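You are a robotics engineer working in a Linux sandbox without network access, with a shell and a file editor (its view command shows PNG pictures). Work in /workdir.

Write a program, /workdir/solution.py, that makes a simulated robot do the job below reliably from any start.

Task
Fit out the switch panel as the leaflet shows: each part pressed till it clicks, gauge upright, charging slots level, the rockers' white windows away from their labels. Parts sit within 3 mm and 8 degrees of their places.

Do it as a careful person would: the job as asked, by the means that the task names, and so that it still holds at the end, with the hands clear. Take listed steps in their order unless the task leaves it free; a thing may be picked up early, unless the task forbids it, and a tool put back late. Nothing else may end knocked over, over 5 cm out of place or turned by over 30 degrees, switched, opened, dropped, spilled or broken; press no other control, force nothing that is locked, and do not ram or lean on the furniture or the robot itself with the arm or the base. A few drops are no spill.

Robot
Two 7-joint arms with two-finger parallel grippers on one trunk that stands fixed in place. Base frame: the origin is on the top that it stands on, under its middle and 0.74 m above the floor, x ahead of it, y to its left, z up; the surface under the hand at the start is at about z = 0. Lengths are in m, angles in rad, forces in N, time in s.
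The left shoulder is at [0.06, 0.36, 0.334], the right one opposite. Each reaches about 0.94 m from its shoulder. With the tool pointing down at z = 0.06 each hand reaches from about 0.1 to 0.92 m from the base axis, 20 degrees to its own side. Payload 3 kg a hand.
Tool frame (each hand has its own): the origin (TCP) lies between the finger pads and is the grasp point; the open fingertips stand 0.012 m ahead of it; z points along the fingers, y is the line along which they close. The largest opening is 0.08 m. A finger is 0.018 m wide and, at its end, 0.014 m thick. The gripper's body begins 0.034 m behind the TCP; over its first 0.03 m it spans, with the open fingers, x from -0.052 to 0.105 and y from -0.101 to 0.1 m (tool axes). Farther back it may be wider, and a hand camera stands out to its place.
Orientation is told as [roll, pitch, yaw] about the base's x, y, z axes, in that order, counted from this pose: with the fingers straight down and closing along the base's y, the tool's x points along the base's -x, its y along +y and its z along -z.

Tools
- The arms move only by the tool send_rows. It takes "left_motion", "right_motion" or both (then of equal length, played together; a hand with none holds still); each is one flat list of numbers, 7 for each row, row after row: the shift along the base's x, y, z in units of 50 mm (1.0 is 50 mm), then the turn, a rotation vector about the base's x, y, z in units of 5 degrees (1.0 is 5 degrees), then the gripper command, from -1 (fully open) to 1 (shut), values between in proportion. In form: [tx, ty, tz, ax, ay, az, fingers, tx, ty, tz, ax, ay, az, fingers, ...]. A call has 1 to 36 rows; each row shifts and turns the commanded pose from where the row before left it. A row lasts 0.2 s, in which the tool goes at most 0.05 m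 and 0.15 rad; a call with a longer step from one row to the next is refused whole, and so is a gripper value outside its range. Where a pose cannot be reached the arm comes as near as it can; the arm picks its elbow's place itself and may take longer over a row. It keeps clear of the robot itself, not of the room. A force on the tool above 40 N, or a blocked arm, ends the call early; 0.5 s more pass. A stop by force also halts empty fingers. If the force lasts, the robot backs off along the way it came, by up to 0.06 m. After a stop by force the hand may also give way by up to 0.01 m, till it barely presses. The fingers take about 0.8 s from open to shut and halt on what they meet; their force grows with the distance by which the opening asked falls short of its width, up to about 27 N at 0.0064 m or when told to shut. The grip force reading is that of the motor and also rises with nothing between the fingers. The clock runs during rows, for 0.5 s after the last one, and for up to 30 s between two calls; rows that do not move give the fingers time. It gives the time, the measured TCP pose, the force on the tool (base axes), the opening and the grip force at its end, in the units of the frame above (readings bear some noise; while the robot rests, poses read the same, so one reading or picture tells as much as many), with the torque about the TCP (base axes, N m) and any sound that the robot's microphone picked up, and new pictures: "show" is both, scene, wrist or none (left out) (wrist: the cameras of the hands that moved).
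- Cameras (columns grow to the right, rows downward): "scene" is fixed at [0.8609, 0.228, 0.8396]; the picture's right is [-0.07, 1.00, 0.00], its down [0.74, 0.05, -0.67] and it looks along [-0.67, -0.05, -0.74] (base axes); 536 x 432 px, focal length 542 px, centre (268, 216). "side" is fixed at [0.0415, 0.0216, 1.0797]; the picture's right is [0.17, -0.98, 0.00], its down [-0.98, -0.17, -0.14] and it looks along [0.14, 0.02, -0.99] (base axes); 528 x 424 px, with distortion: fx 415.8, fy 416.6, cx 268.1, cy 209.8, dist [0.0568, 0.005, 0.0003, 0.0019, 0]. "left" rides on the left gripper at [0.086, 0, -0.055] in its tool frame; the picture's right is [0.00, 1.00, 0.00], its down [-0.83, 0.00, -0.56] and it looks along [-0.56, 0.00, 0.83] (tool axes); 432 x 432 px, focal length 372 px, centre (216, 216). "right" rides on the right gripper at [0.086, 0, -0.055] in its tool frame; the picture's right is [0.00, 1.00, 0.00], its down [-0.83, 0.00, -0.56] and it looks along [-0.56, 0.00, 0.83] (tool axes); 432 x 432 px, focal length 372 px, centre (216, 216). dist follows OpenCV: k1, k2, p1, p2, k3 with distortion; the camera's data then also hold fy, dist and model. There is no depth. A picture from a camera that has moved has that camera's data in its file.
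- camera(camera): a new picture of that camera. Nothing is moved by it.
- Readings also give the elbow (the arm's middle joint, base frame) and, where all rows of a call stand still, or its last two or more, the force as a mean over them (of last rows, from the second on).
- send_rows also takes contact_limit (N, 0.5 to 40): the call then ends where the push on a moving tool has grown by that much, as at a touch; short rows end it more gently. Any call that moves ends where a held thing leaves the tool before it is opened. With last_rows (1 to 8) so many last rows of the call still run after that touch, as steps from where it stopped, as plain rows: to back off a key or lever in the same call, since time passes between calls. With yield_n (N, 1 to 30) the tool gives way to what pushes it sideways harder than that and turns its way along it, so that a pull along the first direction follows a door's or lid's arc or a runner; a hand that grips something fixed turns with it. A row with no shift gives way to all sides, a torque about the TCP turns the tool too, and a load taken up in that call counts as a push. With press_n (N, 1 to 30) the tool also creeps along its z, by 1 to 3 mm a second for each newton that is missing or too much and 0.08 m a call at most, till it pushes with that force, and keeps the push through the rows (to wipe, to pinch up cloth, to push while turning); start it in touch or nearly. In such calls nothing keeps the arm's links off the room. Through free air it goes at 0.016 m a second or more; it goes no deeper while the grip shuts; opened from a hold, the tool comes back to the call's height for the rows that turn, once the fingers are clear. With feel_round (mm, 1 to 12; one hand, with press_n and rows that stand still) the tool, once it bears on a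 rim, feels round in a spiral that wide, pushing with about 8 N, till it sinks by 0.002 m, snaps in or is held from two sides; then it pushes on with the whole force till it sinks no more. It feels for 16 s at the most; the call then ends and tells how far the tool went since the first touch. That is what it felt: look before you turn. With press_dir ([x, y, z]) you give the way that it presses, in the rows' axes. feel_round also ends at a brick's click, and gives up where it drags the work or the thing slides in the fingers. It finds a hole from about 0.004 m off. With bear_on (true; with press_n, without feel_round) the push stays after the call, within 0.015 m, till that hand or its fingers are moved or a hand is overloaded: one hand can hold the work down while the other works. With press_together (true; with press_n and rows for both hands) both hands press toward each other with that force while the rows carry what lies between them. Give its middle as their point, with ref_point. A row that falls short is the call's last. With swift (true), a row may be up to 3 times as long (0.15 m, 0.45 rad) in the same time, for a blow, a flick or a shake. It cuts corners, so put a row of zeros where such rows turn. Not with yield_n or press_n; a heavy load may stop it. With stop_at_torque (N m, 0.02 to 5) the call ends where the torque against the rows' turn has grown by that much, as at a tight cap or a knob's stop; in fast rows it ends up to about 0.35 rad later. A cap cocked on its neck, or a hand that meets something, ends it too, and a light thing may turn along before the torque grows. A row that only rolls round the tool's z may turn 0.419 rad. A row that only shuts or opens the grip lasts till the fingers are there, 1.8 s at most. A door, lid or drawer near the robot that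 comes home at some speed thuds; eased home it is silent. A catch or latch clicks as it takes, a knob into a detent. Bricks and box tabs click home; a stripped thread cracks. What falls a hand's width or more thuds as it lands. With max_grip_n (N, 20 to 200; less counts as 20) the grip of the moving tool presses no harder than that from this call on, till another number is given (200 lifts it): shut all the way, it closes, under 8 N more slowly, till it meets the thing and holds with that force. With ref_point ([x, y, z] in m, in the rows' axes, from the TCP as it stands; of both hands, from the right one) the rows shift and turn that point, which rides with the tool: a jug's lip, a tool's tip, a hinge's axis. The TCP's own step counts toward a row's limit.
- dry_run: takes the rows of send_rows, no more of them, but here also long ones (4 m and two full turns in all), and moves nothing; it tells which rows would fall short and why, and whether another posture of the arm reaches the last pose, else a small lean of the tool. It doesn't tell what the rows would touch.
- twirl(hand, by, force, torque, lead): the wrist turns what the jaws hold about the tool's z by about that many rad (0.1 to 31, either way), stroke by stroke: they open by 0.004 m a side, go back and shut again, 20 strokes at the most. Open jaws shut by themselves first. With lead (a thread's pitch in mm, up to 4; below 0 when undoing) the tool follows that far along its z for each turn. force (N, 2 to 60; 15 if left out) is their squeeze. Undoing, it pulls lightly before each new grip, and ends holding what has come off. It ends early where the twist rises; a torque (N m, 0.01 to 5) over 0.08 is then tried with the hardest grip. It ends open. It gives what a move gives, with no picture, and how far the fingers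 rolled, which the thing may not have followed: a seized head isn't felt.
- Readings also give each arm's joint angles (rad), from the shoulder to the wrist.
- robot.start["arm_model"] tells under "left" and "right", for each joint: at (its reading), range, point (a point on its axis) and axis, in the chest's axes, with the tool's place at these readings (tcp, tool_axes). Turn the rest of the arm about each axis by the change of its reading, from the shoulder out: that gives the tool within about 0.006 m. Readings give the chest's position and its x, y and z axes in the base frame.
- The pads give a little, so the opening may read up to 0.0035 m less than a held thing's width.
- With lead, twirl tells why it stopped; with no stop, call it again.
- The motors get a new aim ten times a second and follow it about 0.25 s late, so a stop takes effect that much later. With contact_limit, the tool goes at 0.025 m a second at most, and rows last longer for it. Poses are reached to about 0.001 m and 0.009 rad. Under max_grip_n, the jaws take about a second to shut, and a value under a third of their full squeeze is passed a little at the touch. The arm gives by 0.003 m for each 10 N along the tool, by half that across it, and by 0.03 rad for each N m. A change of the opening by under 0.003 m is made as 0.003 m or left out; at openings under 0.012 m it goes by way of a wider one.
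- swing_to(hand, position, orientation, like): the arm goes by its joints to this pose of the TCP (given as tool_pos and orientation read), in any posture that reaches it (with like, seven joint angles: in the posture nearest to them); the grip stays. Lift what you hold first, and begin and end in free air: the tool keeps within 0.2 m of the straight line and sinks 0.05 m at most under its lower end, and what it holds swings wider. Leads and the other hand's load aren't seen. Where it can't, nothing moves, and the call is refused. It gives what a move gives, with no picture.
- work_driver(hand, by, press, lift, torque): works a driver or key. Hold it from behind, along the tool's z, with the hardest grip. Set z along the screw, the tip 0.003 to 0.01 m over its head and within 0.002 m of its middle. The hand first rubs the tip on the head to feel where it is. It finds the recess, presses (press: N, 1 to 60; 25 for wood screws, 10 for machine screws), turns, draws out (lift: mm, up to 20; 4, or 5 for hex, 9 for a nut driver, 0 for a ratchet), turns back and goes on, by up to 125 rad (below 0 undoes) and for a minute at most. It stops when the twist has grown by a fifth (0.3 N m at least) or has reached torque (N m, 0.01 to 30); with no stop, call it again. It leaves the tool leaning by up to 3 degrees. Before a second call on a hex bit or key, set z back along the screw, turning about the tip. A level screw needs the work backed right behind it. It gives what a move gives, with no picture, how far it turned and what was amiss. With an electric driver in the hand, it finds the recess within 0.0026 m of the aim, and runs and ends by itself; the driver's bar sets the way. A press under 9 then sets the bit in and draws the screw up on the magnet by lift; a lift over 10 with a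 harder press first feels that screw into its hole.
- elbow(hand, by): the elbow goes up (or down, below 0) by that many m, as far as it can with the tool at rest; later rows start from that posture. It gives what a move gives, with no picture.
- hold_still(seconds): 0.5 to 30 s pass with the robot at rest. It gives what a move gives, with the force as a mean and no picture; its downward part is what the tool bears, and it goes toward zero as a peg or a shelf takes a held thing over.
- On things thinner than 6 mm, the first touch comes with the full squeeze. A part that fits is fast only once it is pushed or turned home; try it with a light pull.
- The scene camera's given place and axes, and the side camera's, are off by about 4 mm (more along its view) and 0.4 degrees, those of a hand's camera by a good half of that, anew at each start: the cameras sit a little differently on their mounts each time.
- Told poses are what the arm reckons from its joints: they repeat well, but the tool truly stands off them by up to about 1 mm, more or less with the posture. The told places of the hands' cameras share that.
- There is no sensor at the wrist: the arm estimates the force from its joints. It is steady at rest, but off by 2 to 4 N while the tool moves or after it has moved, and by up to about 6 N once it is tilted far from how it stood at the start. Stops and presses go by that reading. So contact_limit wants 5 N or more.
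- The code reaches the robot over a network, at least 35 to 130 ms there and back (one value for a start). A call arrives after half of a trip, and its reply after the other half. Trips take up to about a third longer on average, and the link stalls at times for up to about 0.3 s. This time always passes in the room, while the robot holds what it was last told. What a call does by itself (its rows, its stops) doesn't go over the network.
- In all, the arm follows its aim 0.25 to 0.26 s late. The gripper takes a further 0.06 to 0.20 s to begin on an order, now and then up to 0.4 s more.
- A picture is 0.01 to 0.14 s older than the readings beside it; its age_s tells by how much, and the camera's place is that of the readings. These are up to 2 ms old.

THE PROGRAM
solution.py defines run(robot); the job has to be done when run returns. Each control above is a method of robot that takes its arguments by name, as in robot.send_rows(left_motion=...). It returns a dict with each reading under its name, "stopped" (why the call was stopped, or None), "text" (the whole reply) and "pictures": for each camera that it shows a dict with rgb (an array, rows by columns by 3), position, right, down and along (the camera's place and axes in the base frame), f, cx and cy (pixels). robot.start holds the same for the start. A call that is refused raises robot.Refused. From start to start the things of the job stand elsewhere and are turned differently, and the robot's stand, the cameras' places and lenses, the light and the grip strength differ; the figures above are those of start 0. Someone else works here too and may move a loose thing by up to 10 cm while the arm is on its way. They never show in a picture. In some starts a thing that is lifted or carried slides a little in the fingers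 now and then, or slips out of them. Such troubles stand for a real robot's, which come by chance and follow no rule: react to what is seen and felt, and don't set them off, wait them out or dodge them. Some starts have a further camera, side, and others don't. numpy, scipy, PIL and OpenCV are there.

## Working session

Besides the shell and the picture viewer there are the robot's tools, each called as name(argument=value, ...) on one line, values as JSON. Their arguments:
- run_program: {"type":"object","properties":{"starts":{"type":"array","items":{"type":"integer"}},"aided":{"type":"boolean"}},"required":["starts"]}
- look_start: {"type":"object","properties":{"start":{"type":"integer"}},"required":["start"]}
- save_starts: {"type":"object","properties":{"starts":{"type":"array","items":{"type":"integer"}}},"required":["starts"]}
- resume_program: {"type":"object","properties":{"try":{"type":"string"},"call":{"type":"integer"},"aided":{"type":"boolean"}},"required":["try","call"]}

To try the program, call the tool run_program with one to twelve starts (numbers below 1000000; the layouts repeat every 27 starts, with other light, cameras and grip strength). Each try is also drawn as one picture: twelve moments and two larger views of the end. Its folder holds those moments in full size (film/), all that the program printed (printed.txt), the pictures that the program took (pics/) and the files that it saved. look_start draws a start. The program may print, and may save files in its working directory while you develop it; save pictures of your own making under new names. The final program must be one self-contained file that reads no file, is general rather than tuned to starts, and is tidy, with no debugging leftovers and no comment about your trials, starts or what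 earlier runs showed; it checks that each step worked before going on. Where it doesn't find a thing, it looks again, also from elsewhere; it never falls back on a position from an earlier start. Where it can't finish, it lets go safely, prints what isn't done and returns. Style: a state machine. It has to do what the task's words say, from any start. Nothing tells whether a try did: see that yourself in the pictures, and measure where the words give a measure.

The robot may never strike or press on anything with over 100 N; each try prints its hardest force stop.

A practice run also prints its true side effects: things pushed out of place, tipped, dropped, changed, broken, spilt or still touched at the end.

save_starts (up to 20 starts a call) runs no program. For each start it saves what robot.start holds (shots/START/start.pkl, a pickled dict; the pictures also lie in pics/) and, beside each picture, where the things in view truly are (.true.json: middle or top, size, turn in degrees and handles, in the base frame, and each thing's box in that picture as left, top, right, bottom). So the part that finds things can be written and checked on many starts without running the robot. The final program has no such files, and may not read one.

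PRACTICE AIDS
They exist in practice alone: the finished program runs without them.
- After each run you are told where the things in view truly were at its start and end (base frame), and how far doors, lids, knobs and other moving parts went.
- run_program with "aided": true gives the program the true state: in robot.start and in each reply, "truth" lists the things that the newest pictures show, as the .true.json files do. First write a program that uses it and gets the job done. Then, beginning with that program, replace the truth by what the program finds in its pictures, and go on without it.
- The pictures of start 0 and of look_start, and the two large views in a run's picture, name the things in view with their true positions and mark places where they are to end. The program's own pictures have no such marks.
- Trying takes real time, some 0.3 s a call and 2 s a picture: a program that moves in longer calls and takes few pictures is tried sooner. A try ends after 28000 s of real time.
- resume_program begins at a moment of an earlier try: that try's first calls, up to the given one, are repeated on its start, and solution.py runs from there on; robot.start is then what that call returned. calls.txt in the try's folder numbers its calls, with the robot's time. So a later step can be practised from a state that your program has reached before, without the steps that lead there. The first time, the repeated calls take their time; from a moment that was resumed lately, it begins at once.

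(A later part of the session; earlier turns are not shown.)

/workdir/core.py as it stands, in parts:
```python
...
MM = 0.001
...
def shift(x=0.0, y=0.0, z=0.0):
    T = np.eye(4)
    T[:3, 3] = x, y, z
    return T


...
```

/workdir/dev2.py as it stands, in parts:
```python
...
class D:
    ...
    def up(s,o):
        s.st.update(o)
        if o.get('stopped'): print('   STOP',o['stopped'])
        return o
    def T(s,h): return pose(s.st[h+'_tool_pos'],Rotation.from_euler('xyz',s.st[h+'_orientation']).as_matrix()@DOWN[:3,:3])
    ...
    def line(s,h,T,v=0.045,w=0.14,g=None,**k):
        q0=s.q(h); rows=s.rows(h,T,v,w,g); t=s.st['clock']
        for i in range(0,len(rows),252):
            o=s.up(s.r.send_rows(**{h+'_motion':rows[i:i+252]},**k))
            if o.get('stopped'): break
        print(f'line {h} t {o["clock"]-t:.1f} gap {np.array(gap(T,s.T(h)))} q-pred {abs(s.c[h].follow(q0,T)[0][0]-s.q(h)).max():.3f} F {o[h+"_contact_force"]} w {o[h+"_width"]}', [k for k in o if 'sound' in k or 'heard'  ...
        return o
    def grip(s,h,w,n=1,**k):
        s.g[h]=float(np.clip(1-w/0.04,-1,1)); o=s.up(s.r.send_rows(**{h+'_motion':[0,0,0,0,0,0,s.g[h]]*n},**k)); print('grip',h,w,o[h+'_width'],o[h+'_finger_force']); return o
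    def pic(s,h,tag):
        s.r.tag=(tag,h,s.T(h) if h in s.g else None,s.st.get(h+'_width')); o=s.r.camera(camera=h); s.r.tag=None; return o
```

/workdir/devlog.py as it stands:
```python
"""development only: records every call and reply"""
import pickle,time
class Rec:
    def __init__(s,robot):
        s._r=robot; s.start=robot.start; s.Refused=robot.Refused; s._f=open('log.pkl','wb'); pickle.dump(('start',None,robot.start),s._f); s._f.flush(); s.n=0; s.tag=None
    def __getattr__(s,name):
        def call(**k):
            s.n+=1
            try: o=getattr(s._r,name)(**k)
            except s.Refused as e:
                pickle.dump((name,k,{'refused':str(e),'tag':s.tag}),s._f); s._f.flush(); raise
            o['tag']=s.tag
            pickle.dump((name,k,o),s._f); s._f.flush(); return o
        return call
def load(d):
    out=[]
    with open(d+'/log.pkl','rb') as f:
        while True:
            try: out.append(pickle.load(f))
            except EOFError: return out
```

```bash
cd /workdir; grep -v "^left\|^chest" runs/009_start0/printed.txt | head -120
```

```text
swing left dq 0.56 t 1.7 qerr 0.003 gap [0.0004 0.0036]
battery gauge 1.064650843716541
no ik
line right t 5.0 gap [0.0096 0.0544] q-pred 1.664 F [5.2, -2.3, 32.9] w 0.08 []
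grip right 0.0 0.0 21.2
clock: 8.3
right_tool_pos: [0.2221, -0.1995, 0.042]
right_orientation: [0.002, -0.004, 0.944]
right_contact_force: [-0.7, -0.3, -0.8]
right_mean force: [0.92, -0.72, 6.96]
right_moment: [-0.01, -0.11, -0.13]
right_width: 0.0
right_finger_force: 21.2
right_joint angles: [2.292, 0.314, -1.028, 2.998, 1.669, 0.271, -1.328]
right_elbow: [0.0222, -0.2099, 0.6209]
right joints allow a turn about the tool's z of: [3.316, -2.269]
line right t 4.6 gap [0.0004 0.0064] q-pred 4.723 F [0.3, 0.5, -2.3] w 0.0 []
line right t 1.3 gap [0.3205 1.6898] q-pred 1.469 F [0.4, -1.4, -0.9] w 0.0 []
line right t 1.1 gap [0.2852 1.4752] q-pred 1.466 F [0.6, -1.2, -1.1] w 0.0 []
     16.6 [0.2796, -0.1141, 0.1519] [0.008, -0.037, 0.412] F [0.3, -0.7, 0.1] M [0.13, 0.06, -0.07] w 0.0 20.5 None {}
      z 87.4
     17.7 [0.2797, -0.1143, 0.1494] [0.008, -0.037, 0.412] F [1.0, -0.7, 1.2] M [0.1, 0.0, -0.11] w 0.0 20.8 None {}
      z 84.9
     18.9 [0.2799, -0.114, 0.1471] [0.008, -0.037, 0.412] F [0.8, -0.4, 1.6] M [0.05, -0.03, -0.07] w 0.0 21.3 None {}
      z 82.60000000000001
     20.1 [0.2801, -0.114, 0.1443] [0.008, -0.037, 0.412] F [0.4, -0.2, 1.7] M [-0.14, -0.04, -0.03] w 0.0 21.1 None {}
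      z 79.80000000000001
clock: 20.1
right_tool_pos: [0.2801, -0.114, 0.1443]
right_orientation: [0.008, -0.037, 0.412]
right_contact_force: [0.4, -0.2, 1.7]
right_mean force: [0.37, -0.24, 1.7]
right_moment: [-0.14, -0.04, -0.03]
right_width: 0.0
right_finger_force: 21.1
right_joint angles: [0.134, 0.22, 0.806, 2.421, 2.819, -0.553, -2.353]
right_elbow: [0.175, -0.284, 0.63]
right joints allow a turn about the tool's z of: [4.363, -1.396]
     21.2 [0.2799, -0.1141, 0.1424] [0.008, -0.037, 0.412] F [0.4, 0.8, 1.6] M [-0.11, 0.09, -0.14] w 0.0 21.1 None {}
      z 77.89999999999999
     22.4 [0.2802, -0.1142, 0.1398] [0.008, -0.037, 0.412] F [0.5, 0.3, 1.6] M [-0.06, -0.01, -0.01] w 0.0 21.4 None {}
      z 75.30000000000001
     23.6 [0.2802, -0.114, 0.1371] [0.008, -0.037, 0.412] F [0.5, 1.1, 1.1] M [-0.1, 0.1, -0.06] w 0.0 20.5 None {}
      z 72.6
     24.8 [0.2803, -0.1139, 0.1343] [0.008, -0.037, 0.412] F [0.0, 0.7, 1.0] M [-0.03, -0.08, -0.15] w 0.0 20.9 None {}
      z 69.8
     25.9 [0.2803, -0.1138, 0.1323] [0.008, -0.037, 0.412] F [0.3, 1.0, 0.8] M [-0.02, -0.11, -0.14] w 0.0 21.0 None {}
      z 67.8
     27.1 [0.2804, -0.1139, 0.1297] [0.008, -0.037, 0.412] F [0.3, 0.3, 0.4] M [-0.07, -0.05, -0.18] w 0.0 20.5 None {}
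      z 65.2
     28.4 [0.2794, -0.1139, 0.1272] [0.008, -0.037, 0.412] F [0.3, 0.6, 0.4] M [-0.03, -0.02, -0.1] w 0.0 21.6 None {}
      z 62.7
     29.6 [0.2797, -0.1139, 0.1246] [0.008, -0.037, 0.412] F [0.1, 0.2, 0.4] M [0.04, 0.04, -0.02] w 0.0 21.3 None {}
      z 60.1
     30.7 [0.28, -0.1138, 0.122] [0.008, -0.037, 0.412] F [0.3, -0.1, 0.7] M [0.07, -0.16, -0.06] w 0.0 21.2 None {}
      z 57.49999999999999
     31.9 [0.2801, -0.1137, 0.1193] [0.008, -0.037, 0.412] F [0.4, -0.1, 0.5] M [0.03, -0.04, -0.15] w 0.0 20.7 None {}
      z 54.800000000000004
grip right 0.068 0.0681 0.0
     33.4 [0.28, -0.1136, 0.1193] [0.009, -0.038, 0.412] F [0.1, -0.4, 0.1] M [0.11, -0.07, -0.03] w 0.0681 0.0 None {}
line right t 1.2 gap [0.2216 1.1636] q-pred 1.222 F [-1.0, -0.2, 0.3] w 0.0681 []
{'name': 'battery gauge', 'centre': [0.298, -0.19, 0.026], 'size': [0.056, 0.056, 0.039], 'yaw': -59.0, 'tilt': 81, 'foot_top_z': [-0.009, 0.061]}
grip right 0.08 0.08 0.0
charging outlet 1.448623279155293
swing right dq 2.86 t 4.6 qerr 0.044 gap [0.0007 0.0048]
line right t 1.3 gap [0.0013 0.0054] q-pred 0.050 F [0.5, 0.7, -1.0] w 0.08 []
grip right 0.0 0.0345 26.8
clock: 42.9
right_tool_pos: [0.2723, -0.0689, 0.0431]
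right_orientation: [0.004, 0.0, 1.45]
right_contact_force: [0.7, 0.9, -1.2]
right_mean force: [0.58, 0.95, -1.22]
right_moment: [-0.09, 0.1, -0.13]
right_width: 0.0345
right_finger_force: 26.8
right_joint angles: [0.934, 0.225, 0.007, 2.813, 0.01, 0.106, -0.52]
right_elbow: [0.149, -0.238, 0.6239]
right joints allow a turn about the tool's z of: [3.491, -4.014]
line right t 1.2 gap [0.0001 0.0042] q-pred 0.020 F [0.0, 0.1, -0.9] w 0.0345 []
line right t 5.0 gap [0.0011 0.0062] q-pred 0.886 F [-0.7, 0.5, -3.1] w 0.0345 []
line right t 0.9 gap [0.0007 0.0075] q-pred 0.052 F [-1.0, -0.1, 1.2] w 0.0345 []
     51.3 [0.3661, 0.1185, 0.0968] [-0.007, 0.0, -1.419] F [-0.6, -0.1, 2.1] M [0.05, -0.13, -0.31] w 0.0345 27.0 None {}
      z 32.3
     52.5 [0.3661, 0.1184, 0.0946] [-0.007, 0.0, -1.419] F [-0.4, 0.2, 1.6] M [0.01, -0.04, -0.24] w 0.0345 27.0 None {}
      z 30.1
     53.7 [0.3662, 0.1184, 0.0916] [-0.005, 0.0, -1.419] F [-0.3, 0.8, 1.5] M [-0.08, -0.13, -0.12] w 0.0345 27.0 None {}
      z 27.099999999999998
     54.8 [0.3661, 0.1183, 0.0894] [-0.007, 0.0, -1.419] F [-0.8, 0.7, 0.1] M [-0.12, -0.06, -0.09] w 0.0345 26.6 None {}
      z 24.89999999999999
clock: 54.8
right_tool_pos: [0.3661, 0.1183, 0.0894]
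right_orientation: [-0.007, 0.0, -1.419]
right_contact_force: [-0.8, 0.7, 0.1]
right_mean force: [-0.67, 0.76, 0.1]
right_moment: [-0.12, -0.06, -0.09]
right_width: 0.0345
right_finger_force: 26.6
right_joint angles: [1.763, 0.618, -0.752, 2.108, 0.689, 0.681, 1.96]
right_elbow: [0.071, -0.121, 0.557]
right joints allow a turn about the tool's z of: [0.175, -6.283]
     56.0 [0.3664, 0.1185, 0.0868] [-0.007, 0.0, -1.419] F [-0.5, 1.1, 0.4] M [-0.08, -0.14, 0.0] w 0.0345 26.9 None {}
      z 22.3
     57.2 [0.3663, 0.1184, 0.0844] [-0.007, 0.0, -1.419] F [-0.3, 1.5, 0.6] M [0.01, -0.07, -0.15] w 0.0345 26.7 None {}
      z 19.900000000000002
     58.4 [0.3661, 0.1184, 0.0817] [-0.007, 0.0, -1.419] F [0.0, 1.8, 1.2] M [-0.17, 0.01, -0.11] w 0.0345 27.4 None {}
      z 17.199999999999992
     59.5 [0.3663, 0.1185, 0.0795] [-0.007, 0.0, -1.419] F [0.2, 1.7, 1.2] M [-0.19, 0.01, -0.12] w 0.0345 26.8 None {}
      z 15.0
     60.7 [0.3662, 0.1186, 0.0768] [-0.007, 0.0, -1.419] F [-0.2, 1.5, 1.3] M [-0.17, -0.03, -0.14] w 0.0345 26.7 None {}
      z 12.299999999999992
     61.9 [0.3661, 0.1185, 0.0742] [-0.007, 0.0, -1.419] F [-0.5, 1.0, 0.6] M [-0.09, -0.14, -0.1] w 0.0345 26.8 None {}
      z 9.700000000000001
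     63.0 [0.3662, 0.1183, 0.072] [-0.007, 0.0, -1.419] F [-0.8, 0.2, 1.4] M [-0.1, -0.11, -0.04] w 0.0345 27.0 None {}
      z 7.499999999999993
     64.2 [0.3662, 0.1184, 0.0692] [-0.007, 0.0, -1.419] F [-0.8, 0.8, 0.2] M [-0.08, -0.11, -0.03] w 0.0345 26.5 None {}
      z 4.699999999999996
     65.5 [0.366, 0.118, 0.0667] [-0.007, 0.0, -1.419] F [-1.0, 0.0, 0.5] M [0.05, 0.02, -0.01] w 0.0345 26.9 None {}
      z 2.1999999999999935
     66.7 [0.3661, 0.1183, 0.065] [-0.005, 0.0, -1.419] F [-1.4, -0.3, 2.1] M [0.11, -0.25, -0.09] w 0.0345 27.1 None {}
      z 0.5000000000000004
```

View /workdir/runs/009_start0/film.png

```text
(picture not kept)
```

```bash
cd /workdir; sed -n 30,60p runs/009_start0/calls.txt | cut -c1-150
cat > solution.py <<'EOF'
import sys; sys.path.insert(0,'/workdir')
from dev2 import *
def tr(d,name,st=None):
    for t in (st or d.st)['truth']:
        if t['name']==name: return t
def say(o,h):
    print('    ',o['clock'],o[h+'_tool_pos'],o[h+'_orientation'],'F',o.get(h+'_mean force'),'M',o[h+'_moment'],'w',o[h+'_width'],o[h+'_finger_force'],o['stopped'],{k:v for k,v in o.items() if not k.startswith(('left','right','chest','clock','text','pictures','truth','stopped','tag'))})
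def run(robot):
    d=D(robot); h='right'; d.g[h]=1
    def mv(x,y,z,**k):
        o=d.up(d.r.send_rows(right_motion=[x/50,y/50,z/50,0,0,0,d.g[h]]+[0,0,0,0,0,0,d.g[h]]*2,**k)); say(o,h); return o
    for ax in (0,1):
        for s,n in ((0.5,5),(-0.5,10),(0.5,5)):
            for i in range(n): mv(s*(ax==0),s*(ax==1),0)
            print()
    mv(0,0,-(d.T(h)[2,3]-0.0665)*1000)
    for i in range(12):
        o=mv(0,0,-1)
        if 'click' in o['text'] or o['stopped']: print(o['text'])
    d.grip(h,0.05); d.line(h,shift(0,0,0.06)@d.T(h)); o=d.pic(h,'x'); print(tr(d,'charging outlet',o))
EOF
```

```text
30 40.4 s camera
31 41.6 s send_rows
32 42.9 s send_rows
33 44.1 s send_rows
34 44.2 s camera
35 49.1 s send_rows
36 50.0 s send_rows
37 50.1 s camera
38 51.3 s send_rows
39 52.5 s send_rows
40 53.7 s send_rows
41 54.8 s send_rows
42 56.0 s send_rows
43 57.2 s send_rows
44 58.4 s send_rows
45 59.5 s send_rows
46 60.7 s send_rows
47 61.9 s send_rows
48 63.0 s send_rows
49 64.2 s send_rows
50 65.5 s send_rows
51 66.7 s send_rows
52 66.8 s camera
53 67.8 s send_rows
54 68.7 s send_rows
55 68.8 s camera
56 69.8 s send_rows
```

resume_program(try="009_start0", call=45, aided=true)

```text
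start 0: the program ran to its end; ended at 125 s after 56 calls; force stops 0; side effects: none; picture: runs/010_start0/film.png
truly, at the start (base frame, m): switch panel middle [0.352, 0.154, 0.026], turned 179.0 degrees; battery gauge middle [0.222, -0.199, 0.02], turned -66.0 degrees; charging outlet middle [0.272, -0.069, 0.021], turned -17.0 degrees; power outlet middle [0.205, -0.013, 0.015], turned 84.0 degrees; dimmer unit middle [0.143, -0.192, 0.016], turned 42.0 degrees; dimmer knob middle [0.334, 0.014, 0.01], turned 48.0 degrees; yellow rocker switch middle [0.255, 0.312, 0.012], turned 22.0 degrees; blue rocker switch middle [0.083, 0.134, 0.012], turned -175.0 degrees; green rocker switch middle [0.449, 0.301, 0.012], turned -103.0 degrees; red rocker switch middle [0.171, 0.088, 0.012], turned -46.0 degrees; leaflet middle [0.597, 0.08, 0.133], turned -90.0 degrees; red hose tail middle [0.381, 0.54, 0.031], turned -90.0 degrees; yellow hose tail middle [0.327, 0.54, 0.031], turned -90.0 degrees; strainer bowl middle [0.3, 0.455, 0.028], turned -90.0 degrees; hose tail holder middle [0.3, 0.54, 0.01], turned -90.0 degrees; blue hose tail middle [0.273, 0.54, 0.031], turned -90.0 degrees
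truly, at the end (base frame, m): switch panel middle [0.352, 0.153, 0.026], turned 179.0 degrees; battery gauge middle [0.298, -0.19, 0.026], turned -59.0 degrees; charging outlet middle [0.366, 0.117, 0.042], turned 178.0 degrees; power outlet middle [0.205, -0.013, 0.015], turned 84.0 degrees; dimmer unit middle [0.143, -0.192, 0.016], turned 42.0 degrees; dimmer knob middle [0.334, 0.014, 0.01], turned 48.0 degrees; yellow rocker switch middle [0.255, 0.312, 0.012], turned 22.0 degrees; blue rocker switch middle [0.083, 0.134, 0.012], turned -175.0 degrees; green rocker switch middle [0.449, 0.301, 0.012], turned -103.0 degrees; red rocker switch middle [0.171, 0.088, 0.012], turned -46.0 degrees; leaflet middle [0.597, 0.08, 0.133], turned -90.0 degrees; yellow hose tail middle [0.327, 0.54, 0.031], turned -90.0 degrees; blue hose tail middle [0.273, 0.54, 0.031], turned -90.0 degrees; red hose tail middle [0.381, 0.54, 0.031], turned -90.0 degrees; green hose tail middle [0.219, 0.54, 0.031], turned -90.0 degrees; strainer bowl middle [0.3, 0.455, 0.028], turned -90.0 degrees
 None {}

     101.9 [0.366, 0.1164, 0.0792] [0.0, 0.001, -1.419] F [0.44, 4.55, -0.67] M [-0.22, 0.03, -0.13] w 0.0345 26.9 None {}
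     103.1 [0.366, 0.1165, 0.0791] [0.0, 0.0, -1.419] F [0.38, 2.76, -0.56] M [-0.27, 0.02, -0.13] w 0.0345 26.9 None {}
     104.3 [0.366, 0.1173, 0.0789] [0.0, -0.002, -1.419] F [1.2, 1.33, -0.43] M [-0.2, 0.1, 0.0] w 0.0345 26.7 None {}
     105.5 [0.366, 0.1173, 0.0789] [0.0, -0.002, -1.419] F [1.43, 0.89, -0.48] M [-0.18, 0.07, -0.01] w 0.0345 26.9 None {}
     106.8 [0.3662, 0.1178, 0.0796] [0.0, -0.003, -1.419] F [1.87, -1.25, -0.74] M [-0.16, 0.07, -0.01] w 0.0345 26.7 None {}

     108.0 [0.3661, 0.118, 0.0659] [0.0, 0.0, -1.417] F [0.41, 0.98, -0.34] M [-0.1, -0.05, -0.02] w 0.0345 27.4 None {}
     109.1 [0.3662, 0.1181, 0.0651] [0.0, 0.0, -1.419] F [0.33, 0.29, 0.98] M [-0.11, 0.01, -0.08] w 0.0345 26.8 None {}
     110.3 [0.3663, 0.1181, 0.0651] [0.0, 0.0, -1.419] F [0.16, -0.11, 2.79] M [-0.12, 0.01, -0.07] w 0.0345 27.2 None {}
     111.5 [0.3663, 0.1181, 0.065] [0.0, 0.0, -1.419] F [-0.62, -1.07, 5.5] M [-0.15, 0.02, -0.08] w 0.0345 26.7 None {}
     112.6 [0.3663, 0.1181, 0.065] [0.0, 0.0, -1.419] F [-1.32, -1.97, 8.1] M [-0.15, 0.05, -0.08] w 0.0345 27.3 None {}
     113.8 [0.3663, 0.1181, 0.0649] [0.0, 0.0, -1.419] F [-2.0, -2.88, 10.61] M [-0.15, 0.03, -0.08] w 0.0345 27.3 None {}
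     115.0 [0.3663, 0.1181, 0.0649] [0.0, 0.0, -1.419] F [-2.64, -3.78, 13.07] M [-0.17, 0.06, -0.09] w 0.0345 27.2 None {}
     116.2 [0.3663, 0.1181, 0.0649] [0.0, 0.0, -1.419] F [-3.37, -4.71, 15.75] M [-0.17, 0.05, -0.08] w 0.0345 27.5 None {}
     117.3 [0.3663, 0.1181, 0.0648] [0.0, 0.002, -1.419] F [-3.88, -5.46, 17.91] M [-0.17, 0.07, -0.07] w 0.0345 26.5 None {}
     118.5 [0.366, 0.1177, 0.0639] [0.0, 0.0, -1.419] F [-4.65, -6.24, 19.01] M [-0.08, 0.12, -0.08] w 0.0345 27.1 None {'heard': 'snap'}
     119.7 [0.366, 0.1177, 0.0639] [0.0, 0.002, -1.419] F [-4.83, -6.47, 18.93] M [-0.08, 0.1, -0.08] w 0.0345 27.1 None {}
     120.8 [0.3661, 0.1177, 0.0639] [-0.002, 0.002, -1.419] F [-5.37, -6.87, 22.97] M [-0.1, 0.14, -0.06] w 0.0345 27.1 None {}
     122.0 [0.3661, 0.1177, 0.0639] [-0.002, 0.002, -1.417] F [-5.48, -7.05, 23.42] M [-0.1, 0.17, -0.04] w 0.0345 26.9 None {}
grip right 0.05 0.0495 0.0
line right t 1.0 gap [0.0092 0.002 ] q-pred 0.028 F [1.2, 0.9, -1.5] w 0.0495 []
{'name': 'charging outlet', 'centre': [0.366, 0.117, 0.042], 'size': [0.036, 0.036, 0.041], 'yaw': 178.0, 'tilt': 0, 'foot_top_z': [0.021, 0.062]}
```

```bash
cd /workdir; cat $(ls -d runs/* | tail -1)/printed.txt | grep -v "^left\|^chest"
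```

```text
     60.7 [0.3661, 0.1186, 0.0797] [-0.007, 0.0, -1.419] F [0.03, 1.81, 1.28] M [-0.19, -0.01, -0.11] w 0.0345 26.6 None {}
     61.9 [0.3669, 0.1188, 0.0795] [-0.007, 0.0, -1.419] F [-1.11, 1.33, 0.53] M [-0.1, -0.05, -0.13] w 0.0345 27.3 None {}
     63.0 [0.3669, 0.1188, 0.0795] [-0.007, 0.0, -1.419] F [-1.5, 1.34, 0.42] M [-0.11, -0.03, -0.11] w 0.0345 27.3 None {}
     64.2 [0.3672, 0.1189, 0.0795] [-0.002, 0.0, -1.419] F [-3.07, 1.04, 0.6] M [-0.21, -0.02, -0.07] w 0.0345 26.8 None {}
     65.5 [0.3672, 0.1189, 0.0795] [-0.002, 0.0, -1.417] F [-3.07, 1.15, 0.45] M [-0.19, -0.02, -0.06] w 0.0345 26.7 None {}

     66.7 [0.3672, 0.1189, 0.0795] [-0.002, 0.0, -1.417] F [-3.07, 1.14, 0.46] M [-0.19, -0.02, -0.06] w 0.0345 26.5 None {}
     67.9 [0.3672, 0.1189, 0.0795] [-0.002, 0.0, -1.417] F [-3.05, 1.16, 0.44] M [-0.21, -0.02, -0.05] w 0.0345 26.7 None {}
     69.0 [0.3671, 0.1189, 0.0795] [0.0, 0.0, -1.419] F [-1.3, 1.52, -0.03] M [-0.2, -0.07, -0.06] w 0.0345 27.4 None {}
     70.2 [0.3662, 0.1186, 0.0793] [0.0, 0.0, -1.419] F [0.51, 1.73, 0.01] M [-0.2, 0.05, -0.03] w 0.0345 27.8 None {}
     71.4 [0.3662, 0.1186, 0.0793] [0.002, 0.0, -1.419] F [1.02, 1.87, 0.16] M [-0.21, 0.04, -0.03] w 0.0345 27.0 None {}
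     72.6 [0.3661, 0.1186, 0.0794] [0.004, 0.0, -1.419] F [2.78, 2.25, -0.39] M [-0.19, -0.04, -0.06] w 0.0345 27.2 None {}
     73.8 [0.3661, 0.1186, 0.0794] [0.004, 0.0, -1.419] F [2.7, 2.26, -0.33] M [-0.19, -0.05, -0.06] w 0.0345 27.2 None {}
     74.9 [0.3647, 0.1182, 0.0795] [0.002, -0.002, -1.419] F [2.7, 1.54, -0.04] M [-0.17, 0.05, -0.15] w 0.0345 27.4 None {}
     76.1 [0.3641, 0.1181, 0.0791] [0.002, -0.002, -1.417] F [2.75, 1.44, -0.17] M [-0.12, 0.03, -0.12] w 0.0345 27.3 None {}
     77.3 [0.3641, 0.1181, 0.0791] [0.002, -0.002, -1.419] F [2.37, 1.31, -0.27] M [-0.13, 0.04, -0.12] w 0.0345 26.7 None {}

     78.5 [0.3641, 0.1181, 0.0791] [0.002, -0.002, -1.419] F [2.3, 1.27, -0.24] M [-0.1, 0.03, -0.12] w 0.0345 27.2 None {}
     79.6 [0.3641, 0.1181, 0.079] [0.0, 0.0, -1.419] F [1.32, 1.39, -0.04] M [-0.09, 0.07, -0.12] w 0.0345 26.3 None {}
     80.8 [0.3651, 0.1182, 0.079] [0.0, 0.0, -1.419] F [0.08, 1.21, 0.26] M [-0.17, 0.17, -0.07] w 0.0345 27.1 None {}
     82.0 [0.3651, 0.1182, 0.079] [0.0, 0.0, -1.419] F [-0.2, 1.17, 0.18] M [-0.15, 0.17, -0.08] w 0.0345 27.1 None {}
     83.2 [0.3654, 0.1184, 0.0789] [-0.001, 0.0, -1.417] F [-1.86, 1.05, 0.8] M [-0.13, 0.14, -0.03] w 0.0345 27.1 None {}

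     84.3 [0.3654, 0.1184, 0.0789] [-0.001, 0.0, -1.417] F [-1.92, 1.05, 0.74] M [-0.13, 0.13, -0.03] w 0.0345 26.9 None {}
     85.5 [0.3663, 0.1191, 0.0786] [-0.001, -0.002, -1.419] F [-0.96, -0.37, 0.55] M [-0.07, -0.09, 0.06] w 0.0345 26.8 None {}
     86.7 [0.3662, 0.1192, 0.0786] [0.0, -0.002, -1.419] F [-0.43, -0.47, 0.33] M [-0.1, -0.1, 0.05] w 0.0345 27.3 None {}
     87.9 [0.3661, 0.1196, 0.0793] [0.0, -0.002, -1.419] F [0.46, -0.86, -0.65] M [-0.1, -0.05, -0.05] w 0.0345 27.2 None {}
     89.0 [0.3662, 0.1205, 0.0797] [0.0, -0.002, -1.419] F [0.71, -1.72, 0.06] M [-0.11, -0.05, -0.07] w 0.0345 27.1 None {}

     90.2 [0.3662, 0.1204, 0.0797] [0.0, -0.002, -1.419] F [0.91, -0.07, -0.39] M [-0.07, -0.06, -0.07] w 0.0345 26.4 None {}
     91.4 [0.366, 0.1198, 0.0793] [0.0, 0.0, -1.419] F [0.34, 1.25, -0.53] M [-0.16, -0.03, -0.05] w 0.0345 27.2 None {}
     92.6 [0.366, 0.1197, 0.0793] [0.0, 0.0, -1.419] F [0.21, 1.27, -0.57] M [-0.18, -0.04, -0.05] w 0.0345 27.1 None {}
     93.7 [0.366, 0.1193, 0.0793] [0.0, 0.001, -1.419] F [0.4, 3.48, -0.88] M [-0.15, -0.04, -0.06] w 0.0345 26.8 None {}
     94.9 [0.3661, 0.1188, 0.0794] [0.0, 0.001, -1.419] F [0.13, 3.6, -0.68] M [-0.11, -0.07, -0.1] w 0.0345 26.7 None {}
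     96.1 [0.3661, 0.1183, 0.0794] [0.0, 0.001, -1.419] F [0.32, 3.68, -0.8] M [-0.13, -0.08, -0.13] w 0.0345 27.1 None {}
     97.3 [0.3661, 0.1175, 0.0791] [0.0, 0.001, -1.419] F [0.43, 3.8, -0.68] M [-0.11, 0.03, -0.13] w 0.0345 26.9 None {}
     98.4 [0.3661, 0.1175, 0.0791] [0.0, 0.001, -1.419] F [0.41, 3.56, -0.72] M [-0.12, 0.03, -0.12] w 0.0345 26.6 None {}
     99.6 [0.366, 0.1169, 0.0792] [0.0, 0.001, -1.417] F [0.32, 3.95, -0.61] M [-0.12, 0.02, -0.13] w 0.0345 26.7 None {}
     100.8 [0.366, 0.1164, 0.0792] [0.0, 0.001, -1.419] F [0.37, 4.6, -0.66] M [-0.21, 0.02, -0.13] w 0.0345 26.9 None {}

     101.9 [0.366, 0.1164, 0.0792] [0.0, 0.001, -1.419] F [0.44, 4.55, -0.67] M [-0.22, 0.03, -0.13] w 0.0345 26.9 None {}
     103.1 [0.366, 0.1165, 0.0791] [0.0, 0.0, -1.419] F [0.38, 2.76, -0.56] M [-0.27, 0.02, -0.13] w 0.0345 26.9 None {}
     104.3 [0.366, 0.1173, 0.0789] [0.0, -0.002, -1.419] F [1.2, 1.33, -0.43] M [-0.2, 0.1, 0.0] w 0.0345 26.7 None {}
     105.5 [0.366, 0.1173, 0.0789] [0.0, -0.002, -1.419] F [1.43, 0.89, -0.48] M [-0.18, 0.07, -0.01] w 0.0345 26.9 None {}
     106.8 [0.3662, 0.1178, 0.0796] [0.0, -0.003, -1.419] F [1.87, -1.25, -0.74] M [-0.16, 0.07, -0.01] w 0.0345 26.7 None {}

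     108.0 [0.3661, 0.118, 0.0659] [0.0, 0.0, -1.417] F [0.41, 0.98, -0.34] M [-0.1, -0.05, -0.02] w 0.0345 27.4 None {}
     109.1 [0.3662, 0.1181, 0.0651] [0.0, 0.0, -1.419] F [0.33, 0.29, 0.98] M [-0.11, 0.01, -0.08] w 0.0345 26.8 None {}
     110.3 [0.3663, 0.1181, 0.0651] [0.0, 0.0, -1.419] F [0.16, -0.11, 2.79] M [-0.12, 0.01, -0.07] w 0.0345 27.2 None {}
     111.5 [0.3663, 0.1181, 0.065] [0.0, 0.0, -1.419] F [-0.62, -1.07, 5.5] M [-0.15, 0.02, -0.08] w 0.0345 26.7 None {}
     112.6 [0.3663, 0.1181, 0.065] [0.0, 0.0, -1.419] F [-1.32, -1.97, 8.1] M [-0.15, 0.05, -0.08] w 0.0345 27.3 None {}
     113.8 [0.3663, 0.1181, 0.0649] [0.0, 0.0, -1.419] F [-2.0, -2.88, 10.61] M [-0.15, 0.03, -0.08] w 0.0345 27.3 None {}
     115.0 [0.3663, 0.1181, 0.0649] [0.0, 0.0, -1.419] F [-2.64, -3.78, 13.07] M [-0.17, 0.06, -0.09] w 0.0345 27.2 None {}
     116.2 [0.3663, 0.1181, 0.0649] [0.0, 0.0, -1.419] F [-3.37, -4.71, 15.75] M [-0.17, 0.05, -0.08] w 0.0345 27.5 None {}
     117.3 [0.3663, 0.1181, 0.0648] [0.0, 0.002, -1.419] F [-3.88, -5.46, 17.91] M [-0.17, 0.07, -0.07] w 0.0345 26.5 None {}
     118.5 [0.366, 0.1177, 0.0639] [0.0, 0.0, -1.419] F [-4.65, -6.24, 19.01] M [-0.08, 0.12, -0.08] w 0.0345 27.1 None {'heard': 'snap'}
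     119.7 [0.366, 0.1177, 0.0639] [0.0, 0.002, -1.419] F [-4.83, -6.47, 18.93] M [-0.08, 0.1, -0.08] w 0.0345 27.1 None {}
     120.8 [0.3661, 0.1177, 0.0639] [-0.002, 0.002, -1.419] F [-5.37, -6.87, 22.97] M [-0.1, 0.14, -0.06] w 0.0345 27.1 None {}
     122.0 [0.3661, 0.1177, 0.0639] [-0.002, 0.002, -1.417] F [-5.48, -7.05, 23.42] M [-0.1, 0.17, -0.04] w 0.0345 26.9 None {}
grip right 0.05 0.0495 0.0
line right t 1.0 gap [0.0092 0.002 ] q-pred 0.028 F [1.2, 0.9, -1.5] w 0.0495 []
{'name': 'charging outlet', 'centre': [0.366, 0.117, 0.042], 'size': [0.036, 0.036, 0.041], 'yaw': 178.0, 'tilt': 0, 'foot_top_z': [0.021, 0.062]}
```

```bash
cd /workdir; cat > solution.py <<'EOF'
import sys; sys.path.insert(0,'/workdir')
from dev2 import *
def tr(d,name,st=None):
    for t in (st or d.st)['truth']:
        if t['name']==name: return t
def say(o,h):
    print('    ',o['clock'],o[h+'_tool_pos'],o[h+'_orientation'],'F',o.get(h+'_mean force') or o[h+'_contact_force'],'M',o[h+'_moment'],'w',o[h+'_width'],o[h+'_finger_force'],o['stopped'],{k:v for k,v in o.items() if not k.startswith(('left','right','chest','clock','text','pictures','truth','stopped','tag'))})
def run(robot):
    d=D(robot); h='right'; d.g[h]=1
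    def mv(x,y,z,n=1,**k):
        o=d.up(d.r.send_rows(right_motion=[x/50/n,y/50/n,z/50/n,0,0,0,d.g[h]]*n+[0,0,0,0,0,0,d.g[h]]*2,**k)); say(o,h); return o
    T0=d.T(h)
    for dx,dy in [(1.5,0),(0,2.2),(-3,0),(0,-4)]:
        print('offset',dx,dy)
        d.line(h,shift(0,0,0.02)@T0)
        d.line(h,shift(dx*MM,dy*MM,0)@T0)
        say(d.st,h)
        for i in range(6):
            o=mv(0,0,-2)
        o=d.pic(h,'x'); print(tr(d,'switch panel',o)['centre'],tr(d,'charging outlet',o))
        if o and d.T(h)[2,3]>0.092:
            o=d.up(d.r.send_rows(right_motion=[0,0,0,0,0,0,1]*3,press_n=10,feel_round=4)); say(o,h); print([l for l in o['text'].split('\n') if not l.startswith(('left','right','chest'))])
            o=d.pic(h,'x'); print(tr(d,'switch panel',o)['centre'],tr(d,'charging outlet',o))
        T=d.T(h); T0[:2,3]=T[:2,3]
        d.line(h,shift(0,0,0.035)@T)
EOF
```

```text
(no output)
```

resume_program(try="009_start0", call=37, aided=true)

```text
start 0: the program ran to its end; ended at 102 s after 44 calls; force stops 0; side effects: sp usb is still touched; picture: runs/011_start0/film.png
truly, at the start (base frame, m): switch panel middle [0.352, 0.154, 0.026], turned 179.0 degrees; battery gauge middle [0.222, -0.199, 0.02], turned -66.0 degrees; charging outlet middle [0.272, -0.069, 0.021], turned -17.0 degrees; power outlet middle [0.205, -0.013, 0.015], turned 84.0 degrees; dimmer unit middle [0.143, -0.192, 0.016], turned 42.0 degrees; dimmer knob middle [0.334, 0.014, 0.01], turned 48.0 degrees; yellow rocker switch middle [0.255, 0.312, 0.012], turned 22.0 degrees; blue rocker switch middle [0.083, 0.134, 0.012], turned -175.0 degrees; green rocker switch middle [0.449, 0.301, 0.012], turned -103.0 degrees; red rocker switch middle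 [0.171, 0.088, 0.012], turned -46.0 degrees; leaflet middle [0.597, 0.08, 0.133], turned -90.0 degrees; red hose tail middle [0.381, 0.54, 0.031], turned -90.0 degrees; yellow hose tail middle [0.327, 0.54, 0.031], turned -90.0 degrees; strainer bowl middle [0.3, 0.455, 0.028], turned -90.0 degrees; hose tail holder middle [0.3, 0.54, 0.01], turned -90.0 degrees; blue hose tail middle [0.273, 0.54, 0.031], turned -90.0 degrees
truly, at the end (base frame, m): switch panel middle [0.352, 0.155, 0.026], turned 179.0 degrees; battery gauge middle [0.298, -0.19, 0.026], turned -59.0 degrees; charging outlet middle [0.365, 0.116, 0.101], turned 177.0 degrees; power outlet middle [0.205, -0.013, 0.015], turned 84.0 degrees; dimmer unit middle [0.143, -0.192, 0.016], turned 42.0 degrees; dimmer knob middle [0.334, 0.014, 0.01], turned 48.0 degrees; yellow rocker switch middle [0.255, 0.312, 0.012], turned 22.0 degrees; blue rocker switch middle [0.083, 0.134, 0.012], turned -175.0 degrees; green rocker switch middle [0.449, 0.301, 0.012], turned -103.0 degrees; red rocker switch middle [0.171, 0.088, 0.012], turned -46.0 degrees; leaflet middle [0.597, 0.08, 0.133], turned -90.0 degrees; yellow hose tail middle [0.327, 0.54, 0.031], turned -90.0 degrees; blue hose tail middle [0.273, 0.54, 0.031], turned -90.0 degrees; red hose tail middle [0.381, 0.54, 0.031], turned -90.0 degrees; green hose tail middle [0.219, 0.54, 0.031], turned -90.0 degrees; strainer bowl middle [0.3, 0.455, 0.028], turned -90.0 degrees
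 3.03687], [-2.86234, 2.86234], [-0.57596, 3.12414], [-3.64774, 2.07694]], 'point': [[0.06, 0.36, 0.0], [0.06, 0.36, 0.0], [-0.0144, 0.3389, 0.3064], [0.0633, 0.3577, 0.3266], [0.4003, 0.4419, 0.1431], [0.4003, 0.4419, 0.1431], [0.4857, 0.4635, 0.0362]], 'axis': [[0.0, 0.0, -1.0], [-0.2729, 0.962, 0.0], [0.2355, 0.0668, -0.9696], [-0.2376, 0.9713, 0.0092], [-0.7429, -0.1878, 0.6425], [-0.2446, 0.9696, 0.0006], [-0.0011, -0.0009, 1.0]], 'slides': [False, False, False, False, False, False, False], 'tcp': [0.4858, 0.4636, -0.0638], 'tool_axes': [[-1.0, -0.0005, -0.0011], [-0.0005, 1.0, 0.0009], [0.0011, 0.0009, -1.0]]}, 'right': {'at': [0.48241, 0.19897, 0.08447, 1.93609, -0.01972, 1.00758, 0.57421], 'range': [[-2.86234, 2.86234], [-1.72788, 1.72788], [-2.86234, 2.86234], [0.10472, 3.03687], [-2.86234, 2.86234], [-0.57596, 3.12414], [-3.64774, 2.07694]], 'point': [[0.06, -0.36, 0.0], [0.06, -0.36, 0.0], [0.1153, -0.331, 0.3098], [0.1835, -0.2875, 0.2936], [0.4936, -0.0881, 0.1582], [0.4936, -0.0881, 0.1582], [0.5674, -0.0402, 0.0512]], 'axis': [[0.0, 0.0, 1.0], [-0.4639, 0.8859, 0.0], [0.175, 0.0917, 0.9803], [-0.5355, 0.8443, 0.0167], [0.7091, 0.4603, -0.5342], [-0.5445, 0.8388, 0.0], [-0.0002, -0.0001, -1.0]], 'slides': [False, False, False, False, False, False, False], 'tcp': [0.5674, -0.0402, -0.0488], 'tool_axes': [[-1.0, -0.0016, 0.0002], [-0.0016, 1.0, -0.0001], [-0.0002, -0.0001, -1.0]]}}, 'the right tool went since the first touch': [0.0006, 0.0028, -0.0094]}
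     95.5 [0.3646, 0.1186, 0.097] [-0.004, 0.004, -1.426] F [-0.83, 1.26, -0.01] M [-0.19, -0.16, -0.09] w 0.0345 26.7 None {}
     96.7 [0.3644, 0.1187, 0.0942] [-0.004, 0.004, -1.426] F [-0.14, 0.56, 0.02] M [-0.01, -0.06, -0.04] w 0.0345 27.0 None {}
     97.9 [0.365, 0.119, 0.0929] [-0.004, 0.004, -1.426] F [-0.14, 0.02, 0.33] M [0.17, -0.06, -0.14] w 0.0345 26.8 None {}
     99.0 [0.365, 0.1194, 0.0919] [-0.004, 0.004, -1.426] F [-0.4, 0.5, 2.86] M [0.11, -0.13, -0.17] w 0.0345 27.4 None {}
     100.2 [0.3652, 0.1196, 0.0918] [-0.007, 0.002, -1.426] F [-0.82, -0.54, 8.63] M [-0.05, -0.03, -0.16] w 0.0345 26.7 None {}
     101.4 [0.3654, 0.1199, 0.0916] [-0.009, 0.003, -1.426] F [0.03, 0.11, 12.03] M [-0.03, -0.02, -0.15] w 0.0345 26.7 None {}
[0.352, 0.155, 0.026] {'name': 'charging outlet', 'centre': [0.366, 0.117, 0.071], 'size': [0.036, 0.036, 0.041], 'yaw': 177.0, 'tilt': 9, 'foot_top_z': [0.048, 0.094]}
line right t 0.8 gap [0.0055 0.0022] q-pred 0.015 F [-0.1, -0.2, -2.1] w 0.0345 []
```

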